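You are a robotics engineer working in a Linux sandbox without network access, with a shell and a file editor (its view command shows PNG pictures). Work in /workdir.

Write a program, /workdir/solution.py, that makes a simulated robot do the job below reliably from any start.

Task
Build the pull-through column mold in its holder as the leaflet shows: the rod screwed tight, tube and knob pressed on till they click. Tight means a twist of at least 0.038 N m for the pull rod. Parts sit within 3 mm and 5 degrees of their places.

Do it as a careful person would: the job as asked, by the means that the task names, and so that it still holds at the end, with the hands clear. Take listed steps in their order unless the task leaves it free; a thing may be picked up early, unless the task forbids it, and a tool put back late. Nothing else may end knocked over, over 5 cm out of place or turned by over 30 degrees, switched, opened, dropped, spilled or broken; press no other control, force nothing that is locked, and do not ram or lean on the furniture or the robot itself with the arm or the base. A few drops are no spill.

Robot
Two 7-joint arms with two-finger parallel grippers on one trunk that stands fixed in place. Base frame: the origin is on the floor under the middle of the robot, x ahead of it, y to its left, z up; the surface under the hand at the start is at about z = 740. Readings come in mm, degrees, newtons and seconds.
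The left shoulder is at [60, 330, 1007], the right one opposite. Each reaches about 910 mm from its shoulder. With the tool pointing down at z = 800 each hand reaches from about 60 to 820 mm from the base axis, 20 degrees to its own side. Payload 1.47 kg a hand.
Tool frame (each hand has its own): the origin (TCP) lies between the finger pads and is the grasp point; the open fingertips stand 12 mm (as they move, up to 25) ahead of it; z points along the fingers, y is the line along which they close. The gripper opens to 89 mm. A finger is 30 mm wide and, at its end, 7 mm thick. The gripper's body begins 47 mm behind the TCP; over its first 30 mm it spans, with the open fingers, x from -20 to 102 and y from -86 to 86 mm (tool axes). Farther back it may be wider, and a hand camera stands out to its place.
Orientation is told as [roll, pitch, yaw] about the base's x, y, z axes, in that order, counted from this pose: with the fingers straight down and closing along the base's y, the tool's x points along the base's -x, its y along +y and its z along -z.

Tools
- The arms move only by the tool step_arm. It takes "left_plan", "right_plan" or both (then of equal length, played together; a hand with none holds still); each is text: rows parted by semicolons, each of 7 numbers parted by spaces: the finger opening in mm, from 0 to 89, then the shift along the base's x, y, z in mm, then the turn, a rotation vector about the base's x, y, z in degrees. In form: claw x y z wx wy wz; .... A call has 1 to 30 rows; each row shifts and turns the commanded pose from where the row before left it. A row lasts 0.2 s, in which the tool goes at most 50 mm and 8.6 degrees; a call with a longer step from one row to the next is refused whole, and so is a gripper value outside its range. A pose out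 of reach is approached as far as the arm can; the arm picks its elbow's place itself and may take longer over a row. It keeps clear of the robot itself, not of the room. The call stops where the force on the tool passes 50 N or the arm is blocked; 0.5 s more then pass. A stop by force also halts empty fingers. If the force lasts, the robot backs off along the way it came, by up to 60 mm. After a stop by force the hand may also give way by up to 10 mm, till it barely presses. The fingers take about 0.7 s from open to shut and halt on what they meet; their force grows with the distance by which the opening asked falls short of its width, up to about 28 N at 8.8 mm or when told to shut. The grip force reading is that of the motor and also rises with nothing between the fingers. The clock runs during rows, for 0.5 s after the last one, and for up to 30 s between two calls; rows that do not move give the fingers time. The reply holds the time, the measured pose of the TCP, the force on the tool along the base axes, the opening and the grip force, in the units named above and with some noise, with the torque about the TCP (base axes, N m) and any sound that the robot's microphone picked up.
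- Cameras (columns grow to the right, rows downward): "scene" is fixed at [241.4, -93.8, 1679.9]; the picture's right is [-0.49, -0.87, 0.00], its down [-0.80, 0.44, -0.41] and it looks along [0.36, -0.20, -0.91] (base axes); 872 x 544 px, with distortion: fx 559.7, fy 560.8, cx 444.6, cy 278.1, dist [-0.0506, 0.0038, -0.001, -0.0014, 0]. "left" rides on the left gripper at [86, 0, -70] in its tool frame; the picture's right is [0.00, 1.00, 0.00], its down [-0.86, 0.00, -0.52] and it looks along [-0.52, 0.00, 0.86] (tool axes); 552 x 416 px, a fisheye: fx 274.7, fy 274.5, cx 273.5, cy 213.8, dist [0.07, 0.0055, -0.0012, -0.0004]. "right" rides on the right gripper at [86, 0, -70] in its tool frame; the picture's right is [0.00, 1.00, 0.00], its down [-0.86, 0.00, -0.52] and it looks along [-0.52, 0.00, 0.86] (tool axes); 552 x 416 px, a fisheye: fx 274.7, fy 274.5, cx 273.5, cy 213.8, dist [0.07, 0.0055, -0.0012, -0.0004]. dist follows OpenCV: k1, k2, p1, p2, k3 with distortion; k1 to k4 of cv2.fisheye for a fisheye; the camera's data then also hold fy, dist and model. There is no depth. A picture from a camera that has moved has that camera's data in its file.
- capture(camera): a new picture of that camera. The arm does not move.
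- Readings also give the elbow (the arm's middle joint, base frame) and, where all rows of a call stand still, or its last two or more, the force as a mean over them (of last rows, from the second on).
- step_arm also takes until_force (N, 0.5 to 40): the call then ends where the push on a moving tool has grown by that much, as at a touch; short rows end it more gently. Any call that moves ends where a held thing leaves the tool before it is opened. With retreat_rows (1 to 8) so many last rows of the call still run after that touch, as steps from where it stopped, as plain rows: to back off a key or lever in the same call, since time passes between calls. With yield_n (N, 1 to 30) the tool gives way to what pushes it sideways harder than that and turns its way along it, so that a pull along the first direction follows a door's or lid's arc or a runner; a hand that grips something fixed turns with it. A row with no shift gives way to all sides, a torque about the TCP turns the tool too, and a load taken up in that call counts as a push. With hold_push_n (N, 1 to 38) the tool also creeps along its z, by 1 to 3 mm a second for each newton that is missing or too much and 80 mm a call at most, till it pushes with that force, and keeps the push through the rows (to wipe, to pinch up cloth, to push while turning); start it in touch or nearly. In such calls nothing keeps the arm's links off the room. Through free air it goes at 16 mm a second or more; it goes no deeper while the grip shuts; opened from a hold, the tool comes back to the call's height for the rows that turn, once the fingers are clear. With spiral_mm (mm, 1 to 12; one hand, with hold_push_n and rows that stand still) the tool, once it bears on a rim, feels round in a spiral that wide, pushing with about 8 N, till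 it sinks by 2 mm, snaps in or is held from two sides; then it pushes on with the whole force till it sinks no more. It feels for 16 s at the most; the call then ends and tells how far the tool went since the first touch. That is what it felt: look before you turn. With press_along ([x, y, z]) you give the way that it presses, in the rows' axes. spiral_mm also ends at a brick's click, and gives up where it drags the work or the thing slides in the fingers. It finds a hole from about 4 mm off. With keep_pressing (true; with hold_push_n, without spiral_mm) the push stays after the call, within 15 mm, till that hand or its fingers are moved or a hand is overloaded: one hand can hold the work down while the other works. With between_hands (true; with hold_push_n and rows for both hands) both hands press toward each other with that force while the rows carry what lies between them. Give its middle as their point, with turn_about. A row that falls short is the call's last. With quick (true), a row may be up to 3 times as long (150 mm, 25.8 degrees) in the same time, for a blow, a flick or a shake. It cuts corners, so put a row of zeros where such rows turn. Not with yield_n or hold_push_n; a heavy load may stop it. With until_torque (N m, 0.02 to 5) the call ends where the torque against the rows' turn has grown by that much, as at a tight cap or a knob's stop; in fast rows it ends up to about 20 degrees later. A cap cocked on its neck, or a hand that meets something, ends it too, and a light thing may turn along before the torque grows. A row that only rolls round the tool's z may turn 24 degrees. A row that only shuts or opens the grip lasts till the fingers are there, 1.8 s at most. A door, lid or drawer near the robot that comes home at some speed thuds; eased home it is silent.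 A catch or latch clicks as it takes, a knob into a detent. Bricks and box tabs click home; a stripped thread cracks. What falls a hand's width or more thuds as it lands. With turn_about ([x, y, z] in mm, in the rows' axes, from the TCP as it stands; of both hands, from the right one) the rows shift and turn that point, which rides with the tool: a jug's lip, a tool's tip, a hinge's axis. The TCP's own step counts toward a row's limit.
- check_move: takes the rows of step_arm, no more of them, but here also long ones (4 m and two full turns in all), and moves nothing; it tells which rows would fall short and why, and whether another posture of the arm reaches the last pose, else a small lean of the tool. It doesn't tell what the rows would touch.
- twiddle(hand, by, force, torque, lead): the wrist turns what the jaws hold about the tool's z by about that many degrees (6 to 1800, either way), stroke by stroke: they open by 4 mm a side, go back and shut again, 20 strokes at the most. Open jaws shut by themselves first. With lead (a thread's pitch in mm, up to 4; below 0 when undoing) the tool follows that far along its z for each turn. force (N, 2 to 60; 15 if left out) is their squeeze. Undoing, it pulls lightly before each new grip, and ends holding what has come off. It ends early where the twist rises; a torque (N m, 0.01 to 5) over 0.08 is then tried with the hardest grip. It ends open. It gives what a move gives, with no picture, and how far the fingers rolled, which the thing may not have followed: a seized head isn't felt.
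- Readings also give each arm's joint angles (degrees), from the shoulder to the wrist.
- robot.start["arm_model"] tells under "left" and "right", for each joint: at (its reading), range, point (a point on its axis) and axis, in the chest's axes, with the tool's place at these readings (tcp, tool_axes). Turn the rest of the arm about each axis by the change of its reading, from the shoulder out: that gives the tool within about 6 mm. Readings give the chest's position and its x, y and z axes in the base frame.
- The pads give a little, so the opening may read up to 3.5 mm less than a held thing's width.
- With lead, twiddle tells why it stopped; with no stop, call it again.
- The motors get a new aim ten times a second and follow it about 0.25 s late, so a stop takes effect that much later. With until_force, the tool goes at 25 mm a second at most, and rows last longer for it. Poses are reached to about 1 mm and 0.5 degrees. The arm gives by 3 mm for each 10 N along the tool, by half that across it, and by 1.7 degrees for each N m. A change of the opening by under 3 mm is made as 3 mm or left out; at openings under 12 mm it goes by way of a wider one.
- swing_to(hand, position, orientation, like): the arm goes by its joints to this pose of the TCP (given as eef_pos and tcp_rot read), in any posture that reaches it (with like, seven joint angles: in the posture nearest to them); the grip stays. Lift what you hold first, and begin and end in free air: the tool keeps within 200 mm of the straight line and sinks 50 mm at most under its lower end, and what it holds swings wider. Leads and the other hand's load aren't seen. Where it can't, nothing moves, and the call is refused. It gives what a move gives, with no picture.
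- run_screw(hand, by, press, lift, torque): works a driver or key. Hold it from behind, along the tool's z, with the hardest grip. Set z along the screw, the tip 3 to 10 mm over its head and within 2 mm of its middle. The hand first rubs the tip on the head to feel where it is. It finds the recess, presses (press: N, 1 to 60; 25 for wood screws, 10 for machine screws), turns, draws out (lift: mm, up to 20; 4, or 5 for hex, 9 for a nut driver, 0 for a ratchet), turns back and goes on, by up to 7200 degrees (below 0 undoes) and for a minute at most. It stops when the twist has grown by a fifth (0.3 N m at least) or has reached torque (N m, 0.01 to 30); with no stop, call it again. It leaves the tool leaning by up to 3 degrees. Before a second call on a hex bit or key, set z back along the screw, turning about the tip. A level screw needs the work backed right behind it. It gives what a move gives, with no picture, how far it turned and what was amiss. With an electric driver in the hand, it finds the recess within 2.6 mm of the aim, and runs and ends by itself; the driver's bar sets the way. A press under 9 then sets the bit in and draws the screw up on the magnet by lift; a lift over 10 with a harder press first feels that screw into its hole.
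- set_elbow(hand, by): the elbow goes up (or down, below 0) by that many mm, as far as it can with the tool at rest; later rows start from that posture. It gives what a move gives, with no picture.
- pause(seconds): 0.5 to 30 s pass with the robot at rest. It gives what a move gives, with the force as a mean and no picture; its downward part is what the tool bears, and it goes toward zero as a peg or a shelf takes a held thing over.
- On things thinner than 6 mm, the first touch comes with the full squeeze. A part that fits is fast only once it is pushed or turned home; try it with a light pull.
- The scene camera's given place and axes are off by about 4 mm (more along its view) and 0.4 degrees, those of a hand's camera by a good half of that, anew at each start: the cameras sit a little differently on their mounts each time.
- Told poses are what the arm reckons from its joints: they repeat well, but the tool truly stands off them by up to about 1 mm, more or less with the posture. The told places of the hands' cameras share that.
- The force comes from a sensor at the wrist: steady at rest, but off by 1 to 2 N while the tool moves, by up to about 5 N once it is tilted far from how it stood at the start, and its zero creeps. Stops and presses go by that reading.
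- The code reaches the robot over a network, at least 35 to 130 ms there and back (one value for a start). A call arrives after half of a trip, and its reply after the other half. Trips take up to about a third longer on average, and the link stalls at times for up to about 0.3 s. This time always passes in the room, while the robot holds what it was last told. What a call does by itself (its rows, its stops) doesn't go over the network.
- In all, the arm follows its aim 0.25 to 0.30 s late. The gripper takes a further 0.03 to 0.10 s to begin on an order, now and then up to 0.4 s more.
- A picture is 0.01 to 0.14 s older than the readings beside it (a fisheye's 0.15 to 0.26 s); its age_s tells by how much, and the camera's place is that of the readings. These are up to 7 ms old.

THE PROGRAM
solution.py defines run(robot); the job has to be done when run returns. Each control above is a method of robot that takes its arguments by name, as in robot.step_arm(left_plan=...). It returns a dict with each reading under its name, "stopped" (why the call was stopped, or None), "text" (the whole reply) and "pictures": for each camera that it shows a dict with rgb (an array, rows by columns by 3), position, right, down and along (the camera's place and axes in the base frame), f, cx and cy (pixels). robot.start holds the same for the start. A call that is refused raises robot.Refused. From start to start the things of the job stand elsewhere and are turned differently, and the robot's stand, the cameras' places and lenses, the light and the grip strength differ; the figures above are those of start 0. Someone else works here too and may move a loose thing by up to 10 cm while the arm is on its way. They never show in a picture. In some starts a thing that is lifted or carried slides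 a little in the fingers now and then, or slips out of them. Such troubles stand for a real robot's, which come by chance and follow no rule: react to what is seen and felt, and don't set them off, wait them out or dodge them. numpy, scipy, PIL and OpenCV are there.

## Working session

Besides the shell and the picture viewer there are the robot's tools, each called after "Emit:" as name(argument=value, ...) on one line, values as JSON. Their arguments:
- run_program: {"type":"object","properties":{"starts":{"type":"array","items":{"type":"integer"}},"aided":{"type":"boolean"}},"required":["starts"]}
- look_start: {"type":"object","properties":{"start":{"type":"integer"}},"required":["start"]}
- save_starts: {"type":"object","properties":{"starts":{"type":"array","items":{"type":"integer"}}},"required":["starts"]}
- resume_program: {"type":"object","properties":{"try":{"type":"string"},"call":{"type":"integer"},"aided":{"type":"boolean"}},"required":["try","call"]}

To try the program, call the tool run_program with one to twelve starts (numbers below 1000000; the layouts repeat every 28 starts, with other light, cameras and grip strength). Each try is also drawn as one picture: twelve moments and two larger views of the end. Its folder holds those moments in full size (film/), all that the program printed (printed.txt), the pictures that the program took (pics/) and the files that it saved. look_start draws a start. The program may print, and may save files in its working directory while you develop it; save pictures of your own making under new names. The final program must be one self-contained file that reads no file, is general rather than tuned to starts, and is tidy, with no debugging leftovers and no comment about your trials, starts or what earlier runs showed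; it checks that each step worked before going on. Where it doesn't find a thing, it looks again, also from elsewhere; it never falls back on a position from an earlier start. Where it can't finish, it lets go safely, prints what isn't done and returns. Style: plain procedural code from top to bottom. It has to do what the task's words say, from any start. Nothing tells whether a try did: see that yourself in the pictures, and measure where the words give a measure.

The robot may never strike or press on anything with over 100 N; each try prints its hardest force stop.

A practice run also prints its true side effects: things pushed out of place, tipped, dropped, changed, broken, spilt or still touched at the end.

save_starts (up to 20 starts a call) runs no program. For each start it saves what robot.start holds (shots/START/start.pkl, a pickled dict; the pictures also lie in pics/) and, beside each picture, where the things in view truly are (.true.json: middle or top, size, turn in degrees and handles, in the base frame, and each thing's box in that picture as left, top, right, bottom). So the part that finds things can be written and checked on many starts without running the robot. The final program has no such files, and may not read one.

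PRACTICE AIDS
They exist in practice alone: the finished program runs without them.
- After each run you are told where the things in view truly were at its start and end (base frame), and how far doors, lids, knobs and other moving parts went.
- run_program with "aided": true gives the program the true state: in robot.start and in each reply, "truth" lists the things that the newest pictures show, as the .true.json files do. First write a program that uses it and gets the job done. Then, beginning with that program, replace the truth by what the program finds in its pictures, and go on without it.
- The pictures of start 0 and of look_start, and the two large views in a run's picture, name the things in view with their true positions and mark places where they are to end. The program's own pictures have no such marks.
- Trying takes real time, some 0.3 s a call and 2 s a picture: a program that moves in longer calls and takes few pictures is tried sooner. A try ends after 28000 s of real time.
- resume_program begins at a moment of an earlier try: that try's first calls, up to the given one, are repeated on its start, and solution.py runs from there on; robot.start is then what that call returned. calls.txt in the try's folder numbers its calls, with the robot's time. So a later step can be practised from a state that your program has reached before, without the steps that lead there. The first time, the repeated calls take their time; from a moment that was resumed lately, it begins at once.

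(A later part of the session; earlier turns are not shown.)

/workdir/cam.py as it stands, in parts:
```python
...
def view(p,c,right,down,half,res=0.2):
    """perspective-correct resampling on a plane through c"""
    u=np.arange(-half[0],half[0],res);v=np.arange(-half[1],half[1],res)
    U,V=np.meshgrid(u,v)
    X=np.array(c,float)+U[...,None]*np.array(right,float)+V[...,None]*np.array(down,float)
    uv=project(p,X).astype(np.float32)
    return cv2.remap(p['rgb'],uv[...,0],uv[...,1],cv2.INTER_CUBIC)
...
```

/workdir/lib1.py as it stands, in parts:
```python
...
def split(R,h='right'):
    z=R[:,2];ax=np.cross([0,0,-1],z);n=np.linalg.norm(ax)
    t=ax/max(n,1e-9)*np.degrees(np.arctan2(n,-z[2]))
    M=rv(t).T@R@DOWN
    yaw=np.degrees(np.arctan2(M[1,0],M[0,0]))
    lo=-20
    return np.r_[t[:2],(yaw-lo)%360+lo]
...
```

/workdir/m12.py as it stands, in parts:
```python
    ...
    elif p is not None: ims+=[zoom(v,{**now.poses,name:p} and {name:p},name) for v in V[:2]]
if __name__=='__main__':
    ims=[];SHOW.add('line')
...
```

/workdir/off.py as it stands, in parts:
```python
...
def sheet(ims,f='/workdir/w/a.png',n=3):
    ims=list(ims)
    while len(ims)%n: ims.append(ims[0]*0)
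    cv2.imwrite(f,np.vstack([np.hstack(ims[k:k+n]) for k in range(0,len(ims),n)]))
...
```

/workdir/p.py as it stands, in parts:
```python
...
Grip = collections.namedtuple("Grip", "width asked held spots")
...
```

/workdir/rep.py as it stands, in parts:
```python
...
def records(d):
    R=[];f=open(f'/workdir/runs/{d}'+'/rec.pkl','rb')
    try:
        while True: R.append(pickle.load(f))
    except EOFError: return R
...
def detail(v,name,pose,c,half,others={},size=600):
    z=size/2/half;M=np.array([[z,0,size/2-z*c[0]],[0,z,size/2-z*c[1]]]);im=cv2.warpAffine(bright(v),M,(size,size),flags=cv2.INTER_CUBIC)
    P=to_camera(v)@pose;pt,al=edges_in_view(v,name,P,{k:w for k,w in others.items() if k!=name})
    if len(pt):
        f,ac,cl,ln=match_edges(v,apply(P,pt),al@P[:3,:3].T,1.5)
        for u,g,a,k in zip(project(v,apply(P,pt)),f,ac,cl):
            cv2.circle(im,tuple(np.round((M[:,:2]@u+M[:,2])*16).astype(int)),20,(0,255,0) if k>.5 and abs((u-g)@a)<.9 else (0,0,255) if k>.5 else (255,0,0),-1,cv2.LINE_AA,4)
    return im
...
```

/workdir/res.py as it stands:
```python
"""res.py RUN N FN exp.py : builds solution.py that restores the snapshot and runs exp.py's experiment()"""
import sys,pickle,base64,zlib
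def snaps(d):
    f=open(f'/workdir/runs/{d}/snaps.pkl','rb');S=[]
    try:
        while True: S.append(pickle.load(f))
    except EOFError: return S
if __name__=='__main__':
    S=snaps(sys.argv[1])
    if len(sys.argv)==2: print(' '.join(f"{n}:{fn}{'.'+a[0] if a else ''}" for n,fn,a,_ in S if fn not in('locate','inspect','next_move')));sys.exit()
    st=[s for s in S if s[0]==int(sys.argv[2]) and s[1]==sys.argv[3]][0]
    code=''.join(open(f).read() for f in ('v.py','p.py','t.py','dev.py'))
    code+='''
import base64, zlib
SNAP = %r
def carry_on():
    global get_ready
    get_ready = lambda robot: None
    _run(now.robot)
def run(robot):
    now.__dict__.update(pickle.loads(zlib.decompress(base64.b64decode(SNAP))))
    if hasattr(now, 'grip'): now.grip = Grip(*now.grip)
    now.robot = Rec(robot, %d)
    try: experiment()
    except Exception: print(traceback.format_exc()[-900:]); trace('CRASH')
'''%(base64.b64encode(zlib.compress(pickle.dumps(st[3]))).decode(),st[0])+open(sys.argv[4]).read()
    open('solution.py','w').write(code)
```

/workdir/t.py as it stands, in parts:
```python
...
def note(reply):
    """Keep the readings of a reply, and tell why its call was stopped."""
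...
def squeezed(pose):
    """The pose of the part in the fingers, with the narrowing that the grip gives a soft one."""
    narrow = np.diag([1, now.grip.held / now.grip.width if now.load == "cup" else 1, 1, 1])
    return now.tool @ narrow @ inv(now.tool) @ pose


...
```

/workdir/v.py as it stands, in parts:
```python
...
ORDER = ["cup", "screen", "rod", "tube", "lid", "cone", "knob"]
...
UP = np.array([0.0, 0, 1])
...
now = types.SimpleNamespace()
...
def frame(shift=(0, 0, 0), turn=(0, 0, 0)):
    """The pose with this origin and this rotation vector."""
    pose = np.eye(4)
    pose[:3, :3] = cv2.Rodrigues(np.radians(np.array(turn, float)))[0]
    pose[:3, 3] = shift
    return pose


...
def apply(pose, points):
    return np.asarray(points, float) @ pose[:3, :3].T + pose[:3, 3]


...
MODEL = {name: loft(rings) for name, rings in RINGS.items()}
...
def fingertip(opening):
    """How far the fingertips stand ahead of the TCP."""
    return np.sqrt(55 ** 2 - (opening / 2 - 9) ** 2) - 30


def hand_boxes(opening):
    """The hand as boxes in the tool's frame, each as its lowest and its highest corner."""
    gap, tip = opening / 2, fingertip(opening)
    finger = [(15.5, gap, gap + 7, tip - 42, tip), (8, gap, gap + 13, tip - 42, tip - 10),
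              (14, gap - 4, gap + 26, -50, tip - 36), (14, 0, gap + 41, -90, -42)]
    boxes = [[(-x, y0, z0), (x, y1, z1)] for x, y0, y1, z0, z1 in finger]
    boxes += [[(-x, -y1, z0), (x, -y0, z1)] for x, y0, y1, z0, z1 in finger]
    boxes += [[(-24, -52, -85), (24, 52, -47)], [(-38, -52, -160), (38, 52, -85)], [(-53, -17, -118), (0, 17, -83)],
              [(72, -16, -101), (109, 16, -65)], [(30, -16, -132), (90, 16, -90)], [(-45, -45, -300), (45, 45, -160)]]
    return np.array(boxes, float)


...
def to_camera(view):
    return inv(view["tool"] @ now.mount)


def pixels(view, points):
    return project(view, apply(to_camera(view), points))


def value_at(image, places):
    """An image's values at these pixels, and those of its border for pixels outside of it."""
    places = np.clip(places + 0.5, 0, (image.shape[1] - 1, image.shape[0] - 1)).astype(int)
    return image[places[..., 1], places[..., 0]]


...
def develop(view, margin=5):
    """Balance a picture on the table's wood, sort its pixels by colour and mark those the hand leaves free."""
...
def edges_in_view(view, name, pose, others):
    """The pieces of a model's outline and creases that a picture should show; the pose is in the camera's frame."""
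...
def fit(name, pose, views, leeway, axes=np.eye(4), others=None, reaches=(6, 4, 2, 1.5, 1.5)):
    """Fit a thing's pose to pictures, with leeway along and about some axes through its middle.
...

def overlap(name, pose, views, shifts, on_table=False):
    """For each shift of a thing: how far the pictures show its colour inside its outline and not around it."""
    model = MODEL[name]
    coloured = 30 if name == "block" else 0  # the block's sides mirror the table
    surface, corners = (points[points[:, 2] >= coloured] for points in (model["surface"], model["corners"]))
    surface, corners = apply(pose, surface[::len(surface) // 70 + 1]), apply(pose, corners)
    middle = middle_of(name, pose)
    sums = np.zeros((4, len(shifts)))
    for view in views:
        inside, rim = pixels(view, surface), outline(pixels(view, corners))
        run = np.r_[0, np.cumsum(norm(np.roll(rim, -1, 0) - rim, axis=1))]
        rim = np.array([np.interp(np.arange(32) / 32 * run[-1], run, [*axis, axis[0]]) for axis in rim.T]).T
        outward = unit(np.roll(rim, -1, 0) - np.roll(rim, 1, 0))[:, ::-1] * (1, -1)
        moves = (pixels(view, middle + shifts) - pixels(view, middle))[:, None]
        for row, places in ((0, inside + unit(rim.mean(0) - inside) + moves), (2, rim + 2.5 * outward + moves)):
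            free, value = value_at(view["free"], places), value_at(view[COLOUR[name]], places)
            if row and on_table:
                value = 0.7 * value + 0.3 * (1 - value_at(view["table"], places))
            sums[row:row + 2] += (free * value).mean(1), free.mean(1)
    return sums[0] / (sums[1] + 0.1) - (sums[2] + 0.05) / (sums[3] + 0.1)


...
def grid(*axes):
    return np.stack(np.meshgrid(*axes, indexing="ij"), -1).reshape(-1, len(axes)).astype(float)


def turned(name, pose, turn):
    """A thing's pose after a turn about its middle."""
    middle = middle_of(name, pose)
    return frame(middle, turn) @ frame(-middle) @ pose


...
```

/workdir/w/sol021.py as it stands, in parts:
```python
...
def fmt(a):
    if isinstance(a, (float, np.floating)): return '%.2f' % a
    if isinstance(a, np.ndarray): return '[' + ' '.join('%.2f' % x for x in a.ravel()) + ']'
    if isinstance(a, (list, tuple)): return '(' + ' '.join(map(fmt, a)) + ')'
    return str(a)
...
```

View /workdir/w/a.png

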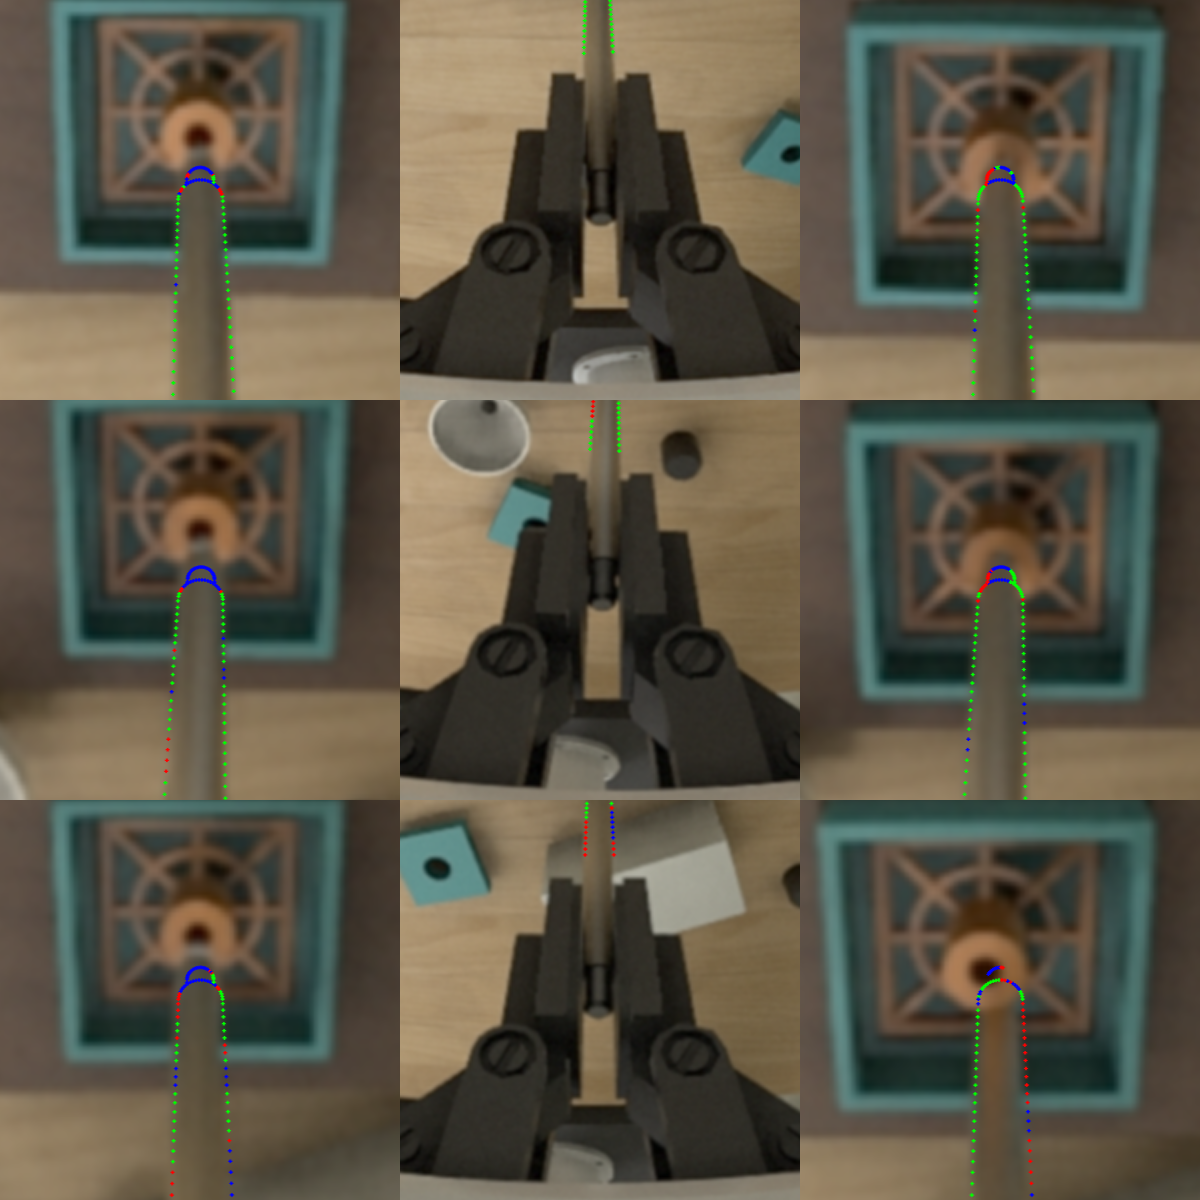

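```bash
cd /workdir && cat > n2.py <<'E'
from rep import *
d=sys.argv[1];R=records(d)
for n in range(int(sys.argv[2]),int(sys.argv[3])+1):
    k,kw,r=R[n]
    rows=kw.get('right_plan','');tot=np.array([list(map(float,x.split())) for x in rows.split(';')]).sum(0)[1:] if rows else ''
    print(n,k,len(rows.split(';')),fmt(tot),kw.get('until_force',''),'t',r.get('time_s'),r.get('right_eef_pos'),r.get('right_contact_force'),r.get('right_opening'),r.get('right_grip_force'),(r.get('stopped') or '')[:100])
E
python n2.py 027_start19 61 73; python n2.py 027_start22 65 77; python n2.py 027_start23 88 99
```

```text
61 step_arm 12 [-0.16 0.06 -55.18 0.02 -0.02 -0.04] 4 t 114.4 [698.7, -484.6, 774.2] [0.2, 0.3, 0.5] 28.8 0.0 
62 step_arm 1 [0.00 0.00 0.00 0.00 0.00 0.00]  t 115.4 [698.8, -484.6, 774.4] [0.0, 0.4, 0.8] 14.8 27.2 
63 step_arm 10 [0.00 0.00 45.00 0.00 0.00 0.00] 15 t 118.0 [698.3, -484.0, 820.0] [-0.3, 0.5, 0.0] 14.8 27.9 
64 step_arm 9 [-111.05 204.74 15.05 0.04 -0.23 -33.23]  t 120.8 [586.7, -280.0, 834.2] [-0.2, 0.6, 0.3] 14.8 27.8 
65 pause 1   t 121.9 [587.1, -280.0, 834.5] [-0.2, 0.7, 0.2] 14.8 27.9 
66 capture 1   t None None None None None 
67 step_arm 2 [0.25 0.15 1.94 -0.05 0.01 0.02]  t 123.0 [588.1, -279.8, 836.3] [0.1, 0.4, 0.2] 14.8 27.8 
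68 step_arm 14 [-0.11 0.07 -39.02 -0.04 0.01 -0.03] 3 t 126.5 [587.8, -280.5, 797.3] [-0.3, 0.5, 0.1] 14.8 27.9 
69 step_arm 14 [-0.04 0.25 -13.97 -0.04 0.01 -0.03] 3 t 128.3 [587.9, -280.1, 792.8] [-0.1, 0.4, 0.3] 14.8 28.1 stopped in row 7 (right hand): the force on the tool changed by as much as was asked; the commanded 
70 step_arm 2 [-0.27 1.00 2.00 -0.16 0.03 -0.09]  t 129.3 [587.7, -279.1, 794.6] [-0.2, 0.2, 0.1] 14.8 28.2 
71 step_arm 12 [-0.01 0.00 -11.32 -0.04 0.01 -0.02] 3 t 131.7 [587.2, -278.9, 789.9] [0.2, 0.5, 1.0] 14.8 28.1 stopped in row 9 (right hand): the force on the tool changed by as much as was asked; the commanded 
72 pause 1   t 132.7 [587.0, -279.1, 789.7] [-3.1, 0.4, 8.9] 14.8 28.2 
73 capture 1   t None None None None None 
65 step_arm 12 [-0.61 -0.25 -55.12 -0.01 0.02 0.04] 4 t 116.0 [645.4, -142.1, 775.6] [-0.7, 0.1, 0.1] 28.8 0.1 
66 step_arm 1 [0.00 0.00 0.00 0.00 0.00 0.00]  t 117.0 [645.3, -142.2, 775.5] [-0.1, 0.2, 0.1] 14.7 27.9 
67 step_arm 10 [0.00 0.00 45.00 0.00 0.00 0.00] 15 t 119.6 [644.9, -142.2, 820.5] [-0.2, 0.1, -0.5] 14.7 28.3 
68 step_arm 6 [-58.09 -137.00 15.07 0.05 -0.54 -22.28]  t 122.2 [588.1, -278.7, 835.4] [-0.3, 0.3, -0.3] 14.7 27.3 
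69 pause 1   t 123.2 [587.9, -278.7, 835.2] [-0.3, 0.4, -0.2] 14.7 27.9 
70 capture 1   t None None None None None 
71 step_arm 2 [0.04 -0.18 1.65 0.02 0.05 -0.10]  t 125.2 [586.9, -279.1, 836.9] [-0.2, 0.0, -0.4] 14.7 27.5 
72 step_arm 13 [0.21 -0.06 -38.52 -0.01 0.03 -0.08] 3 t 128.4 [587.5, -279.3, 798.3] [-0.4, 0.0, 0.1] 14.7 28.6 
73 step_arm 14 [0.07 -0.01 -13.92 0.01 0.01 0.04] 3 t 130.1 [587.6, -278.9, 793.8] [-0.5, 0.1, 0.0] 14.7 28.3 stopped in row 6 (right hand): the force on the tool changed by as much as was asked; the commanded 
74 step_arm 2 [0.15 -0.83 2.00 0.05 0.08 0.17]  t 131.1 [587.1, -280.3, 796.1] [-0.2, 0.0, -0.2] 14.7 28.6 
75 step_arm 12 [0.17 0.14 -11.27 -0.01 0.02 0.04] 3 t 133.4 [587.6, -280.1, 791.3] [-0.1, 0.1, 0.7] 14.7 27.2 stopped in row 8 (right hand): the force on the tool changed by as much as was asked; the commanded 
76 pause 1   t 134.4 [587.4, -280.2, 791.2] [-0.1, 0.2, 0.3] 14.7 27.7 
77 capture 1   t None None None None None 
88 step_arm 11 [-0.33 0.08 -54.94 0.00 0.05 -0.03] 4 t 148.6 [574.1, -533.4, 885.8] [0.3, 0.2, 0.1] 22.0 0.0 
89 step_arm 1 [0.00 0.00 0.00 0.00 0.00 0.00]  t 149.8 [574.1, -533.5, 885.6] [0.2, 0.3, 0.0] 8.0 27.8 
90 step_arm 10 [0.00 0.00 45.00 0.00 0.00 0.00] 15 t 152.4 [574.2, -533.3, 931.2] [0.2, 0.0, -0.8] 7.5 27.9 
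91 step_arm 6 [14.80 153.28 11.12 0.13 -0.12 0.50]  t 154.4 [589.0, -379.6, 942.1] [0.1, 0.1, -0.7] 7.5 28.0 
92 pause 1   t 155.4 [588.9, -380.0, 942.0] [0.0, 0.1, -0.7] 7.5 28.1 
93 capture 1   t None None None None None 
94 step_arm 2 [-0.13 -0.02 1.99 0.03 -0.07 -0.16]  t 156.5 [589.0, -379.9, 943.8] [0.1, 0.0, -0.7] 7.5 27.9 
95 step_arm 8 [-0.07 0.01 -23.04 0.02 -0.07 0.00] 3 t 158.7 [589.7, -380.0, 927.5] [0.5, 0.0, -0.1] 7.5 27.5 stopped in row 8 (right hand): the force on the tool changed by as much as was asked; the commanded 
96 step_arm 21 [-1.01 0.15 -20.58 0.11 -0.19 0.00] 3 t 160.0 [589.1, -380.0, 927.3] [0.6, 0.3, 0.3] 7.5 28.4 stopped in row 3 (right hand): the force on the tool changed by as much as was asked; the commanded 
97 step_arm 2 [-0.20 0.55 2.00 0.10 -0.20 0.00]  t 161.0 [588.7, -380.1, 930.0] [-0.3, 0.2, 0.1] 7.5 27.9 
98 step_arm 3 [0.05 0.16 -8.56 0.00 0.08 0.00] 3 t 162.0 [589.3, -379.8, 929.5] [0.1, 0.2, -0.9] 7.5 28.0 stopped in row 2 (right hand): the force on the tool changed by as much as was asked; the commanded 
99 step_arm 23 [-0.39 0.35 -22.59 0.00 0.39 0.00] 3 t 163.8 [588.8, -379.0, 927.7] [0.1, 0.0, 0.2] 7.5 28.4 stopped in row 6 (right hand): the force on the tool changed by as much as was asked; the commanded 
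```

```bash
cd /workdir && cp v.py w/v_c5.py && cp t.py w/t_c5.py && cp p.py w/p_c5.py && cat > n3.py <<'E'
"""collect all in-hand pictures"""
from rep import *
out=[]
for p in sorted(glob.glob('/workdir/runs/02[1467]_start*')):
    d=os.path.basename(p)
    if not os.path.exists(p+'/snaps.pkl'): continue
    R=records(d);S=snaps(d)
    for s in S:
        if s[1]!='feel_in': continue
        n0=s[0];st=s[3];seq=[]
        op=R[n0][2]['right_opening']
        for n in range(n0+1,len(R)):
            r=R[n][2]
            if 'right_opening' in r and (abs(r['right_opening']-op)>3 or r['right_grip_force']<2): break
            if R[n][0]=='capture':
                note_=R[n-1][2];pic=r['pictures']['right']
                seq.append((n,{k:note_[k] for k in note_ if k.startswith('right_') or k=='stopped'},dict(pic)))
        if seq:
            st={k:v for k,v in st.items() if k not in('clutter','open_floor')}
            out.append((d,st,seq[:3]))
print(len(out),sum(len(o[2]) for o in out))
pickle.dump(out,open('w/inhand.pkl','wb'))
E
python n3.py; ls -la w/inhand.pkl; df -h /workdir | tail -1
```

```text
186 443
-rw-r--r-- 1 agent agent 306130615 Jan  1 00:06 w/inhand.pkl
/dev/vda        252G  8.2G   73G  11% /
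```

```bash
cd /workdir && python - <<'E'
import re
s=open('v.py').read()
s=s.replace('''    finger = [(15.5, gap, gap + 7, tip - 42, tip), (8, gap, gap + 13, tip - 42, tip - 10),
              (14, gap - 4, gap + 26, -50, tip - 36), (14, 0, gap + 41, -90, -42)]''','''    finger = [(15.5, gap, gap + 7, tip - 42, tip), (8, gap, gap + 13, tip - 42, tip - 10),
              (14, gap, gap + 26, -50, tip - 36), (14, 0, gap + 41, -90, -42)]''')
s=s.replace('''def overlap(name, pose, views, shifts, on_table=False):''','''def edge_nearness(view):
    """For each pixel and each of eight directions: how near a picture shows an edge that runs that way."""
    slopes = np.array([cv2.Sobel(view["image"], cv2.CV_32F, 1 - axis, axis) for axis in (0, 1)])
    right, down = np.take_along_axis(slopes, norm(slopes, axis=0).argmax(-1)[None, ..., None], -1)[..., 0]
    edges = cv2.Canny(np.int16(right), np.int16(down), 12, 24, L2gradient=True) > 0
    ways = [np.abs(np.sin(np.arctan2(down, right) - way * np.pi / 8)) > 0.92 for way in range(8)]
    return np.stack([np.exp(-(ndimage.distance_transform_edt(~(edges & way)) / 1.8) ** 2) for way in ways], -1)


def edge_scores(name, poses, view, shifts):
    """For each pose and each shift of a thing: the length of its edges that lie on a picture's, less some of the rest."""
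    nearness, camera = edge_nearness(view), to_camera(view)
    scores = []
    for pose in poses:
        points, alongs = edges_in_view(view, name, camera @ pose, now.poses)
        run = pixels(view, apply(pose, points + alongs / 2)) - pixels(view, apply(pose, points - alongs / 2))
        ways = np.round(np.arctan2(run[:, 1], run[:, 0]) * 8 / np.pi).astype(int) % 8
        places = pixels(view, apply(pose, points) + shifts[:, None])
        near = value_at(nearness, places)[:, np.arange(len(ways)), ways]
        scores.append(value_at(view["free"], places) * (near - 0.35) @ np.minimum(norm(run, axis=1), 8))
    return np.array(scores)


def overlap(name, pose, views, shifts, on_table=False):''')
open('v.py','w').write(s)
E
cat > n4.py <<'E'
from rep import *
import multiprocessing as mp
D=pickle.load(open('w/inhand.pkl','rb'))
def load(st):
    now.__dict__.update(pickle.loads(pickle.dumps(st)));now.grip=Grip(*now.grip)
def mkview(item,margin=2):
    n,nt,pic=item;note(nt);v=dict(pic,tool=now.tool,opening=now.opening);develop(v,margin);return v
def coarse(view):
    name=now.load;start=squeezed(now.tool@now.held)
    step=85/norm(MODEL[name]['half'])
    turns=grid(step*np.arange(-8,9),range(-21,22,3) if name=='screen' else [0])
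    poses=[turned(name,start@frame(turn=spin*UP),pitch*now.tool[:3,1]) for pitch,spin in turns]
    shifts=grid(range(-14,15),[0],range(-8,21))@now.tool[:3,:3].T
    S=edge_scores(name,poses,view,shifts)
    pads=apply(now.tool,(fingertip(now.opening)-10)*UP)
    slides=np.array([apply(p@inv(start),pads)-pads for p in poses])[:,None]+shifts
    cost=norm(np.concatenate([slides,np.broadcast_to(turns[:,None]/2,(*S.shape,2))],-1),axis=-1)
    return start,poses,shifts,turns,S,cost,slides
def job(i):
    d,st,seq=D[i];load(st);out=[]
    v=mkview(seq[0]);t=time.time()
    start,poses,shifts,turns,S,cost,slides=coarse(v)
    s0=S[cost<1.5].max();k=np.unravel_index((S-2*cost).argmax(),S.shape)
    best=frame(shifts[k[1]])@poses[k[0]]
    f0=fit(now.load,start,[v],(0.5,0.2,0.3,0.15,0.15,0.15),now.tool)
    f1=fit(now.load,best,[v],(1,0.2,1,0.3,1,2 if now.load=='screen' else .3),now.tool,reaches=(3,2,1.5,1.5))
    return (now.load,i,d,seq[0][0],s0,S[k],slides[k]@now.tool[:3,:3],turns[k[0]],f0[1],f1[1],time.time()-t,best,f1[0])
if __name__=='__main__':
    with mp.Pool(2) as P: res=P.map(job,range(len(D)))
    pickle.dump(res,open('w/inhand_res.pkl','wb'))
    for name in ORDER:
        rr=[r for r in res if r[0]==name]
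        same=[r for r in rr if r[5]-r[4]<3]
        print(name,len(rr),'unslid',len(same),'s0',np.percentile([r[4] for r in same],[0,10,50]).round(),'share',np.percentile([r[8] for r in same],[0,10,50]),'t',np.mean([r[10] for r in rr]).round(1))
        for r in rr:
            if r[5]-r[4]>=3: print('  ',r[1],r[2][:3]+r[2][9:],r[3],'%.0f>%.0f'%r[4:6],r[6].round(1)[[0,2]],r[7].round(1),'%.2f>%.2f'%r[8:10])
E
OMP_NUM_THREADS=1 OPENBLAS_NUM_THREADS=1 timeout 570 python n4.py
```

```text
cup 32 unslid 25 s0 [229. 276. 339.] share [0.42 0.54 0.57] t 0.6
   14 02111 41 122>264 [-0.  3.] [0. 0.] 0.36>0.54
   56 0216 41 127>167 [ 3.2 -6.1] [4. 0.] 0.49>0.45
   84 0240 69 297>307 [-1.6  1.1] [-2.  0.] 0.46>0.60
   91 0247 90 197>215 [-0.  3.] [0. 0.] 0.39>0.53
   141 02718 41 406>444 [-1.  2.] [0. 0.] 0.60>0.65
   144 02719 41 360>381 [-1.  2.] [0. 0.] 0.54>0.67
   162 02723 41 282>305 [-1.6  3. ] [-2.  0.] 0.46>0.55
screen 33 unslid 18 s0 [206. 234. 275.] share [0.6  0.69 0.8 ] t 6.4
   1 0211 69 208>226 [-1.5  1.9] [-2.7  0. ] 0.81>0.73
   8 02110 66 280>287 [ 0.5 -1. ] [2.7 0. ] 0.78>0.78
   15 02111 102 194>241 [-3.8  5.4] [10.8  0. ] 0.65>0.67
   36 02114 70 239>261 [ 1. -2.] [0. 0.] 0.71>0.74
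   43 0212 102 177>208 [-0.9 -0.3] [8.1 0. ] 0.67>0.61
   50 0213 73 213>220 [ 0.1 -1. ] [5.4 0. ] 0.72>0.64
   57 0216 70 213>221 [-0.9  2.2] [5.4 0. ] 0.76>0.72
   85 0240 122 268>287 [-0.9  1. ] [5.4 0. ] 0.80>0.82
   90 0245 157 267>276 [-0.5  1. ] [2.7 0. ] 0.83>0.74
   92 0247 147 247>276 [-0.5  1. ] [2.7 0. ] 0.85>0.88
   145 02719 66 78>262 [ 0. -0.] [0. 9.] 0.37>0.89
   154 02721 66 218>225 [ 0.6 -1. ] [2.7 0. ] 0.71>0.67
   161 02722 70 42>226 [-0.1 -0. ] [0. 9.] 0.29>0.80
   163 02723 66 124>290 [ 0.5 -5. ] [-2.7  0. ] 0.46>0.76
   166 02724 93 283>305 [-0.5  1. ] [2.7 0. ] 0.87>0.85
rod 26 unslid 20 s0 [22. 30. 66.] share [0.55 0.61 0.72] t 0.5
   58 0216 101 74>81 [-2.9  2. ] [2.2 0. ] 0.74>0.78
   72 0218 128 79>84 [-1.9  1. ] [1.1 0. ] 0.80>0.81
   86 0240 254 51>70 [-2.9 -1. ] [2.2 0. ] 0.62>0.78
   95 0260 216 170>222 [-0.1  7.4] [6.6 0. ] 0.72>0.85
   122 02715 188 140>150 [ 3.8 -0.5] [-1.1  0. ] 0.64>0.72
   164 02723 93 57>68 [-0.9  3. ] [2.2 0. ] 0.65>0.76
tube 25 unslid 17 s0 [123. 181. 215.] share [0.59 0.74 0.92] t 0.4
   10 02110 156 199>243 [ 1.3 -1.2] [-1.4  0. ] 0.99>0.99
   17 02111 174 180>218 [ 1.3 -2.2] [-1.4  0. ] 0.93>0.95
   24 02112 140 177>216 [ 1.7 -2.5] [-2.8  0. ] 0.98>0.98
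   52 0213 143 188>196 [-1.5  0.8] [2.8 0. ] 0.94>0.94
   66 0217 137 124>140 [ 1.3 -2.3] [-1.4  0. ] 0.97>0.71
   100 0262 292 137>154 [-1.3  1.3] [1.4 0. ] 0.79>0.73
   123 02715 235 204>233 [-1.3  1.3] [1.4 0. ] 1.00>0.99
   175 02725 138 103>347 [-1.3  3.1] [-2.8  0. ] 0.29>0.91
lid 24 unslid 17 s0 [205. 217. 249.] share [0.7  0.78 0.86] t 0.4
   4 0211 196 272>276 [ 1. -2.] [0. 0.] 0.91>0.94
   18 02111 239 -87>260 [0. 5.] [0. 0.] 0.38>0.89
   32 02113 228 -103>259 [-1.  6.] [0. 0.] 0.40>0.84
   53 0213 425 197>207 [-1.  2.] [0. 0.] 0.98>0.99
   106 0265 292 82>106 [ 2.1 -2. ] [4.7 0. ] 0.28>0.43
   124 02715 291 5>256 [-1.  5.] [0. 0.] 0.43>0.91
   138 02717 193 86>205 [ 1.  -2.2] [9.5 0. ] 0.30>0.73
cone 24 unslid 15 s0 [180. 191. 247.] share [0.37 0.48 0.68] t 0.6
   12 02110 246 255>279 [-0.3  1.2] [-2.  0.] 0.77>0.77
   26 02112 225 212>230 [-1.  2.] [0. 0.] 0.60>0.57
   47 0212 297 198>208 [-1.  2.] [0. 0.] 0.66>0.67
   54 0213 454 249>255 [-1.2  1.9] [-2.  0.] 0.54>0.60
   68 0217 225 226>239 [-2.  3.] [0. 0.] 0.65>0.70
   118 0267 372 210>213 [-0.  2.] [0. 0.] 0.50>0.64
   151 02720 267 242>261 [-0.4  1.3] [-2.  0.] 0.68>0.80
   170 02724 254 123>127 [-1.4  2.2] [2. 0.] 0.69>0.70
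   177 02725 248 240>262 [-2.  2.] [0. 0.] 0.64>0.76
knob 22 unslid 22 s0 [51. 62. 73.] share [0.45 0.62 0.82] t 0.3
```

```bash
cd /workdir && cat > n5.py <<'E'
from n4 import *
ims=[]
idx=[i for i,(d,st,seq) in enumerate(D) if st['load']=='rod']
print([(i,D[i][0]) for i in idx])
for i in map(int,sys.argv[1:]):
    d,st,seq=D[i];load(st);v=mkview(seq[0]);pose=now.tool@now.held
    N=edge_nearness(v).max(-1)
    for z,half in ((142,40),(8,25)):
        c=pixels(v,apply(pose,(0,0,z)))
        im=detail(v,'rod',pose,c,half,now.poses,300)
        zz=150/half;M=np.array([[zz,0,150-zz*c[0]],[0,zz,150-zz*c[1]]])
        e=cv2.warpAffine(np.uint8(np.dstack([(N>.99)*255,(N>.99)*255,(1-v['free'])*120])),M,(300,300),flags=cv2.INTER_NEAREST)
        ims+=[im,e]
sheet(ims,n=4)
E
python n5.py 143 164 121 135
```

```text
[(2, '021_start1'), (9, '021_start10'), (16, '021_start11'), (23, '021_start12'), (30, '021_start13'), (37, '021_start14'), (44, '021_start2'), (51, '021_start3'), (58, '021_start6'), (65, '021_start7'), (72, '021_start8'), (79, '021_start9'), (86, '024_start0'), (95, '026_start0'), (115, '026_start7'), (121, '027_start15'), (122, '027_start15'), (129, '027_start16'), (136, '027_start17'), (143, '027_start18'), (148, '027_start20'), (155, '027_start21'), (164, '027_start23'), (167, '027_start24'), (174, '027_start25'), (181, '027_start26')]
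```

View /workdir/w/a.png

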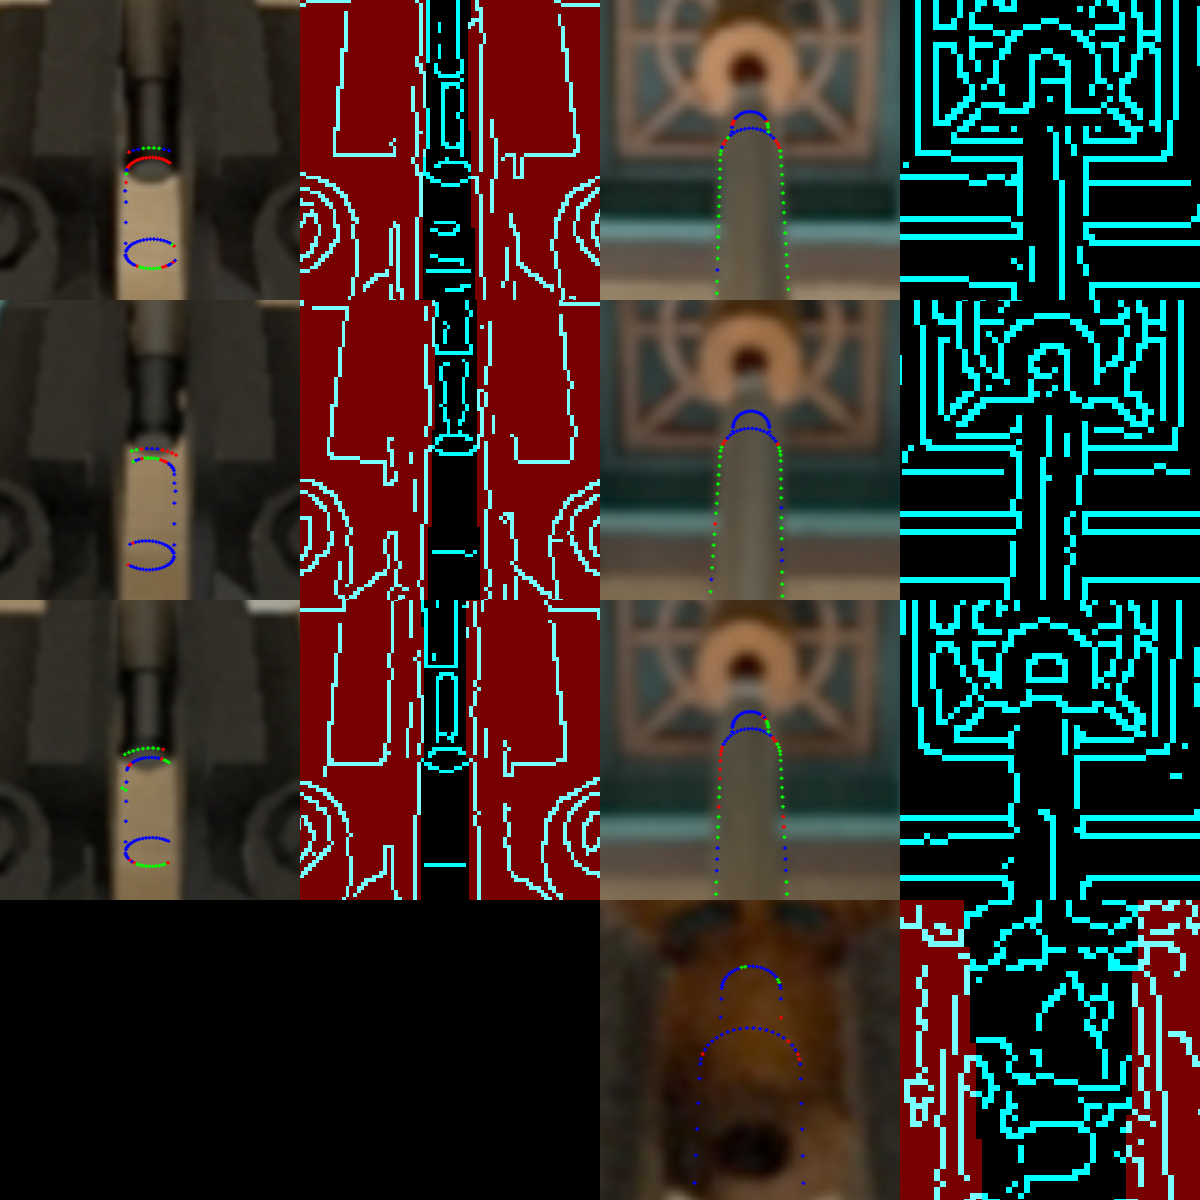

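```bash
cd /workdir && cat > n6.py <<'E'
from n4 import *
idx=[i for i,(d,st,seq) in enumerate(D) if st['load']=='rod']
for i in idx:
    d,st,seq=D[i];load(st);v=mkview(seq[0])
    start,poses,shifts,turns,S,cost,slides=coarse(v)
    S3=S.reshape(len(poses),29,29)
    k=np.unravel_index((S-1*cost).argmax(),S.shape)
    print(i,d[:3]+d[9:],(S3[8,14,2:28:1]).round().astype(int).tolist(),slides[k]@now.tool[:3,:3],turns[k[0]][0].round(1),S[k].round())
E
python n6.py
```

```text
2 0211 [34, 38, 44, 50, 53, 70, 80, 65, 61, 56, 51, 47, 46, 40, 39, 38, 36, 34, 33, 27, 29, 31, 29, 24, 23, 25] [-0. -0.  0.] 0.0 80.0
9 02110 [39, 43, 40, 45, 44, 57, 68, 57, 46, 45, 42, 38, 38, 36, 33, 33, 32, 32, 31, 26, 29, 30, 27, 26, 23, 22] [-4.87 -0.    4.03] 2.2 76.0
16 02111 [8, 9, 13, 20, 18, 26, 36, 32, 19, 15, 17, 15, 15, 17, 14, 15, 23, 16, 17, 17, 15, 21, 18, 14, 13, 10] [-10.53   0.     9.44] 7.7 58.0
23 02112 [43, 37, 39, 46, 50, 66, 75, 64, 56, 51, 48, 46, 42, 42, 39, 40, 39, 36, 33, 32, 32, 35, 27, 22, 24, 21] [-4.88 -0.    4.02] 2.2 85.0
30 02113 [30, 42, 33, 35, 36, 47, 60, 45, 39, 40, 35, 33, 33, 32, 31, 32, 35, 31, 33, 29, 31, 31, 30, 24, 24, 27] [-3.9   0.    3.02] 2.2 66.0
37 02114 [23, 34, 35, 36, 42, 47, 67, 66, 48, 44, 44, 33, 31, 32, 26, 26, 30, 27, 24, 23, 23, 27, 27, 16, 19, 19] [ 0.  0. -0.] 0.0 67.0
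44 0212 [22, 31, 32, 31, 35, 37, 57, 54, 39, 38, 33, 31, 32, 29, 29, 30, 32, 33, 34, 31, 36, 39, 36, 29, 29, 28] [-0.95 -0.    1.01] 1.1 60.0
51 0213 [35, 36, 35, 41, 42, 58, 68, 55, 47, 43, 39, 37, 34, 34, 30, 31, 31, 28, 30, 25, 27, 29, 26, 21, 20, 22] [-0.  0.  0.] 0.0 68.0
58 0216 [46, 39, 43, 48, 52, 72, 64, 51, 52, 43, 46, 45, 40, 39, 39, 38, 39, 37, 32, 36, 38, 34, 30, 30, 29, 29] [-2.87  0.    2.03] 2.2 81.0
65 0217 [28, 29, 35, 43, 44, 52, 66, 65, 51, 49, 49, 44, 44, 41, 37, 37, 38, 34, 34, 31, 31, 32, 34, 30, 26, 28] [-2.87 -0.    3.03] 2.2 75.0
72 0218 [54, 48, 50, 56, 55, 72, 76, 61, 56, 53, 46, 42, 43, 42, 42, 45, 43, 44, 40, 39, 42, 40, 35, 35, 36, 35] [-1.94 -0.    1.  ] 1.1 84.0
79 0219 [38, 40, 47, 51, 54, 67, 78, 69, 61, 55, 49, 49, 45, 44, 45, 41, 41, 40, 37, 31, 35, 38, 36, 33, 32, 33] [-0.94  0.    1.01] 1.1 80.0
86 0240 [47, 52, 53, 66, 51, 48, 47, 45, 44, 38, 38, 38, 36, 35, 36, 29, 31, 34, 32, 27, 28, 26, 28, 28, 26, 27] [-2.86  0.   -0.95] 2.2 70.0
95 0260 [137, 137, 140, 144, 153, 158, 162, 161, 166, 168, 170, 168, 161, 171, 169, 170, 176, 179, 166, 154, 148, 146, 138, 131, 129, 120] [1.51 0.   7.6 ] 5.5 223.0
115 0267 [-1, -1, 2, 7, 10, 14, 18, 23, 23, 12, 3, -1, -5, -5, -2, 2, 2, -1, -1, -1, 0, -1, 0, -1, -3, -1] [1. 0. 0.] 0.0 24.0
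121 02715 [4, 5, 11, 21, 20, 22, 35, 30, 24, 24, 23, 24, 23, 25, 30, 31, 33, 47, 55, 46, 35, 32, 27, 22, 25, 22] [ 3.05 -0.   -0.99] 1.1 50.0
122 02715 [98, 101, 104, 99, 99, 112, 119, 126, 140, 128, 116, 122, 119, 119, 113, 115, 119, 117, 117, 118, 118, 122, 123, 116, 115, 113] [-9.8  -0.    8.07] 6.6 161.0
129 02716 [26, 45, 39, 46, 49, 56, 77, 70, 58, 52, 47, 43, 41, 38, 30, 34, 34, 27, 31, 27, 30, 30, 32, 28, 27, 27] [-1.86 -0.    2.03] 2.2 81.0
136 02717 [7, 4, 5, 5, 5, 13, 22, 31, 19, 9, 9, 6, 3, 2, 1, 4, 5, 2, 3, 6, 12, 13, 7, 8, 7, 6] [-0. -0.  1.] 0.0 31.0
143 02718 [40, 46, 55, 66, 71, 66, 67, 67, 63, 58, 62, 63, 64, 62, 62, 71, 89, 78, 71, 65, 60, 60, 55, 50, 50, 50] [ 0. -0. 10.] 0.0 89.0
148 02720 [44, 44, 46, 53, 52, 60, 74, 66, 53, 51, 43, 41, 42, 35, 36, 34, 33, 33, 32, 25, 28, 28, 28, 25, 23, 20] [-2.  0.  2.] 0.0 77.0
155 02721 [29, 26, 29, 38, 37, 47, 62, 50, 40, 40, 38, 36, 38, 43, 36, 36, 41, 38, 32, 37, 36, 35, 31, 23, 22, 27] [ 0.05  0.   -0.  ] 1.1 65.0
164 02723 [31, 29, 27, 26, 30, 43, 41, 48, 57, 49, 40, 36, 38, 39, 39, 40, 49, 50, 49, 66, 65, 61, 50, 48, 44, 43] [-0.89  0.    3.03] 2.2 68.0
167 02724 [23, 25, 32, 25, 32, 35, 47, 58, 40, 34, 31, 29, 32, 31, 31, 29, 33, 36, 36, 36, 36, 40, 38, 32, 27, 24] [-1.76 -0.    3.1 ] 4.4 62.0
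174 02725 [-10, -11, -4, -7, -2, 2, 22, 13, 2, -7, -2, -7, -6, -4, -2, 2, -1, 3, 7, 13, 16, 9, 5, 0, -5, -7] [0. 0. 0.] 0.0 22.0
181 02726 [30, 21, 22, 28, 27, 29, 45, 42, 31, 33, 28, 25, 25, 22, 22, 21, 22, 21, 21, 20, 26, 21, 17, 17, 15, 12] [-1.  0.  1.] 0.0 49.0
```

```bash
cd /workdir && python - <<'E'
s=open('v.py').read()
s=s.replace('''        scores.append(value_at(view["free"], places) * (near - 0.35) @ np.minimum(norm(run, axis=1), 8))''','''        ends = (points[:, 2] < 35) | (points[:, 2] > 2 * MODEL[name]["middle"][2] - 20)
        scores.append(value_at(view["free"], places) * (near - 0.35) @ (ends * np.minimum(norm(run, axis=1), 8)))''')
open('v.py','w').write(s)
s=open('n4.py').read()
s=s.replace("slides=np.array([apply(p@inv(start),pads)-pads for p in poses])[:,None]+shifts","slides=np.array([apply(p@inv(start),pads)-pads for p in poses])[:,None]+shifts;sl=slides@now.tool[:3,:3]*(4,0,1)")
s=s.replace("np.concatenate([slides,np.broadcast_to(turns[:,None]/2,","np.concatenate([sl,np.broadcast_to(turns[:,None],")
s=s.replace("(S-2*cost)","(S-cost)")
open('n4.py','w').write(s)
E
python n6.py
```

```text
2 0211 [-8, -3, -1, 6, 9, 22, 33, 20, 15, 10, 7, 3, 1, -1, -4, -4, -4, -7, -8, -13, -12, -9, -10, -16, -16, -16] [-0. -0.  0.] 0.0 33.0
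9 02110 [-2, 3, -2, 3, 4, 16, 25, 14, 5, 2, -1, -2, -4, -5, -6, -8, -7, -6, -10, -11, -8, -8, -10, -12, -15, -15] [-0. -0.  0.] 0.0 25.0
16 02111 [-23, -22, -20, -14, -14, -8, 2, -2, -13, -17, -16, -16, -15, -14, -15, -14, -8, -14, -13, -15, -14, -10, -13, -16, -18, -20] [ 0. -0.  0.] 0.0 2.0
23 02112 [-5, -12, -11, -3, 0, 15, 25, 16, 8, 2, 1, -2, -6, -4, -6, -6, -6, -7, -12, -10, -9, -9, -15, -18, -19, -19] [ 0. -0.  0.] 0.0 25.0
30 02113 [-9, 0, -9, -5, -7, 3, 19, 4, -2, -1, -5, -8, -8, -6, -9, -6, -4, -7, -6, -9, -6, -6, -9, -12, -12, -12] [-0.  0. -0.] 0.0 19.0
37 02114 [-9, -2, -1, -2, 4, 9, 29, 28, 11, 9, 5, -1, -3, -5, -7, -7, -6, -5, -7, -12, -9, -7, -10, -16, -16, -19] [ 0.  0. -0.] 0.0 29.0
44 0212 [-20, -12, -10, -12, -8, -5, 12, 12, -3, -6, -7, -11, -10, -10, -11, -9, -5, -5, -4, -6, -1, 2, -1, -7, -8, -7] [-0. -0.  0.] 0.0 12.0
51 0213 [-6, -6, -9, -1, -1, 13, 26, 15, 6, 2, 0, -5, -6, -4, -9, -8, -7, -10, -9, -13, -11, -11, -13, -18, -19, -18] [-0.  0.  0.] 0.0 26.0
58 0216 [8, -3, 1, 7, 8, 28, 22, 7, 8, 1, 1, -1, -3, -4, -7, -5, -6, -9, -12, -10, -9, -12, -15, -16, -16, -17] [ 1.06  0.   -0.99] 1.1 32.0
65 0217 [-15, -12, -8, -2, 0, 5, 19, 21, 7, 6, 5, 0, 1, 0, -3, -3, -1, -4, -5, -8, -8, -5, -5, -10, -12, -11] [ 0.07 -0.    1.  ] 1.1 24.0
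72 0218 [7, 2, 1, 7, 6, 21, 25, 10, 6, 3, -4, -6, -5, -7, -7, -3, -4, -4, -8, -8, -5, -7, -12, -12, -10, -11] [ 0.06 -0.   -0.  ] 1.1 28.0
79 0219 [-4, -4, 2, 7, 8, 21, 32, 23, 14, 9, 2, 1, -1, -4, -2, -5, -5, -8, -10, -15, -13, -9, -11, -15, -14, -13] [0. 0. 0.] 0.0 32.0
86 0240 [13, 18, 20, 30, 14, 13, 11, 10, 8, 4, 4, 3, 4, 4, 4, -2, 1, 3, -1, -4, -5, -7, -5, -6, -7, -6] [ 0.07 -0.   -2.99] 1.1 32.0
95 0260 [1, 1, 1, 1, 3, 8, 11, 11, 12, 12, 11, 9, 4, 12, 12, 13, 22, 26, 17, 10, 4, 6, 4, 3, 5, 5] [1.51 0.   7.6 ] 5.5 64.0
115 0267 [-2, -3, -1, 4, 6, 9, 12, 18, 17, 7, -1, -4, -6, -6, -4, -1, -2, -5, -5, -5, -5, -6, -3, -4, -3, -1] [0. 0. 1.] 0.0 18.0
121 02715 [-22, -23, -18, -5, -9, -7, 7, 3, -2, -5, -5, -5, -4, -1, 4, 6, 9, 22, 30, 21, 10, 6, 2, -2, -1, -4] [-0. -0. 12.] 0.0 30.0
122 02715 [14, 14, 12, 12, 12, 18, 25, 32, 50, 38, 25, 28, 28, 28, 26, 23, 23, 22, 25, 28, 26, 32, 31, 24, 21, 23] [ 1. -0.  1.] 0.0 53.0
129 02716 [-12, 4, -3, 5, 7, 14, 35, 28, 16, 9, 4, 2, -3, -3, -9, -9, -9, -12, -12, -16, -12, -13, -14, -16, -17, -18] [-0. -0.  0.] 0.0 35.0
136 02717 [-1, -2, -2, -4, -4, 3, 11, 19, 8, -6, -5, -9, -13, -15, -16, -15, -16, -19, -18, -15, -8, -7, -10, -8, -7, -6] [-0. -0.  1.] 0.0 19.0
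143 02718 [-7, -3, 7, 16, 20, 15, 15, 13, 10, 5, 9, 11, 13, 10, 11, 20, 37, 28, 21, 14, 11, 9, 5, 1, 1, 2] [ 0. -0. 10.] 0.0 37.0
148 02720 [4, 3, 4, 9, 8, 14, 29, 21, 10, 7, -1, -2, -2, -7, -5, -9, -8, -8, -11, -16, -13, -13, -13, -15, -17, -19] [-0.  0. -0.] 0.0 29.0
155 02721 [-6, -10, -5, 0, 0, 11, 22, 12, 4, 1, -1, -1, 0, 4, -1, -2, 1, 1, -7, -4, -4, -5, -10, -16, -16, -14] [ 0.05  0.   -0.  ] 1.1 26.0
164 02723 [-11, -14, -18, -18, -15, -4, -6, 2, 10, 2, -5, -10, -8, -7, -6, -4, 4, 5, 6, 21, 22, 19, 7, 6, 3, 1] [-0.89  0.    3.03] 2.2 21.0
167 02724 [-12, -11, -6, -12, -5, -4, 9, 20, 4, -1, -5, -6, -3, -5, -3, -5, -3, 2, 1, 1, 2, 6, 3, -3, -7, -10] [-0. -0.  1.] 0.0 20.0
174 02725 [-12, -14, -7, -12, -7, -4, 15, 4, -8, -18, -15, -20, -19, -18, -18, -16, -17, -16, -10, -3, 2, -4, -8, -11, -14, -15] [0. 0. 0.] 0.0 15.0
181 02726 [-7, -18, -15, -11, -13, -10, 5, 1, -8, -7, -13, -15, -15, -18, -18, -19, -17, -17, -18, -17, -14, -17, -19, -21, -22, -23] [-0.  0. -0.] 0.0 5.0
```

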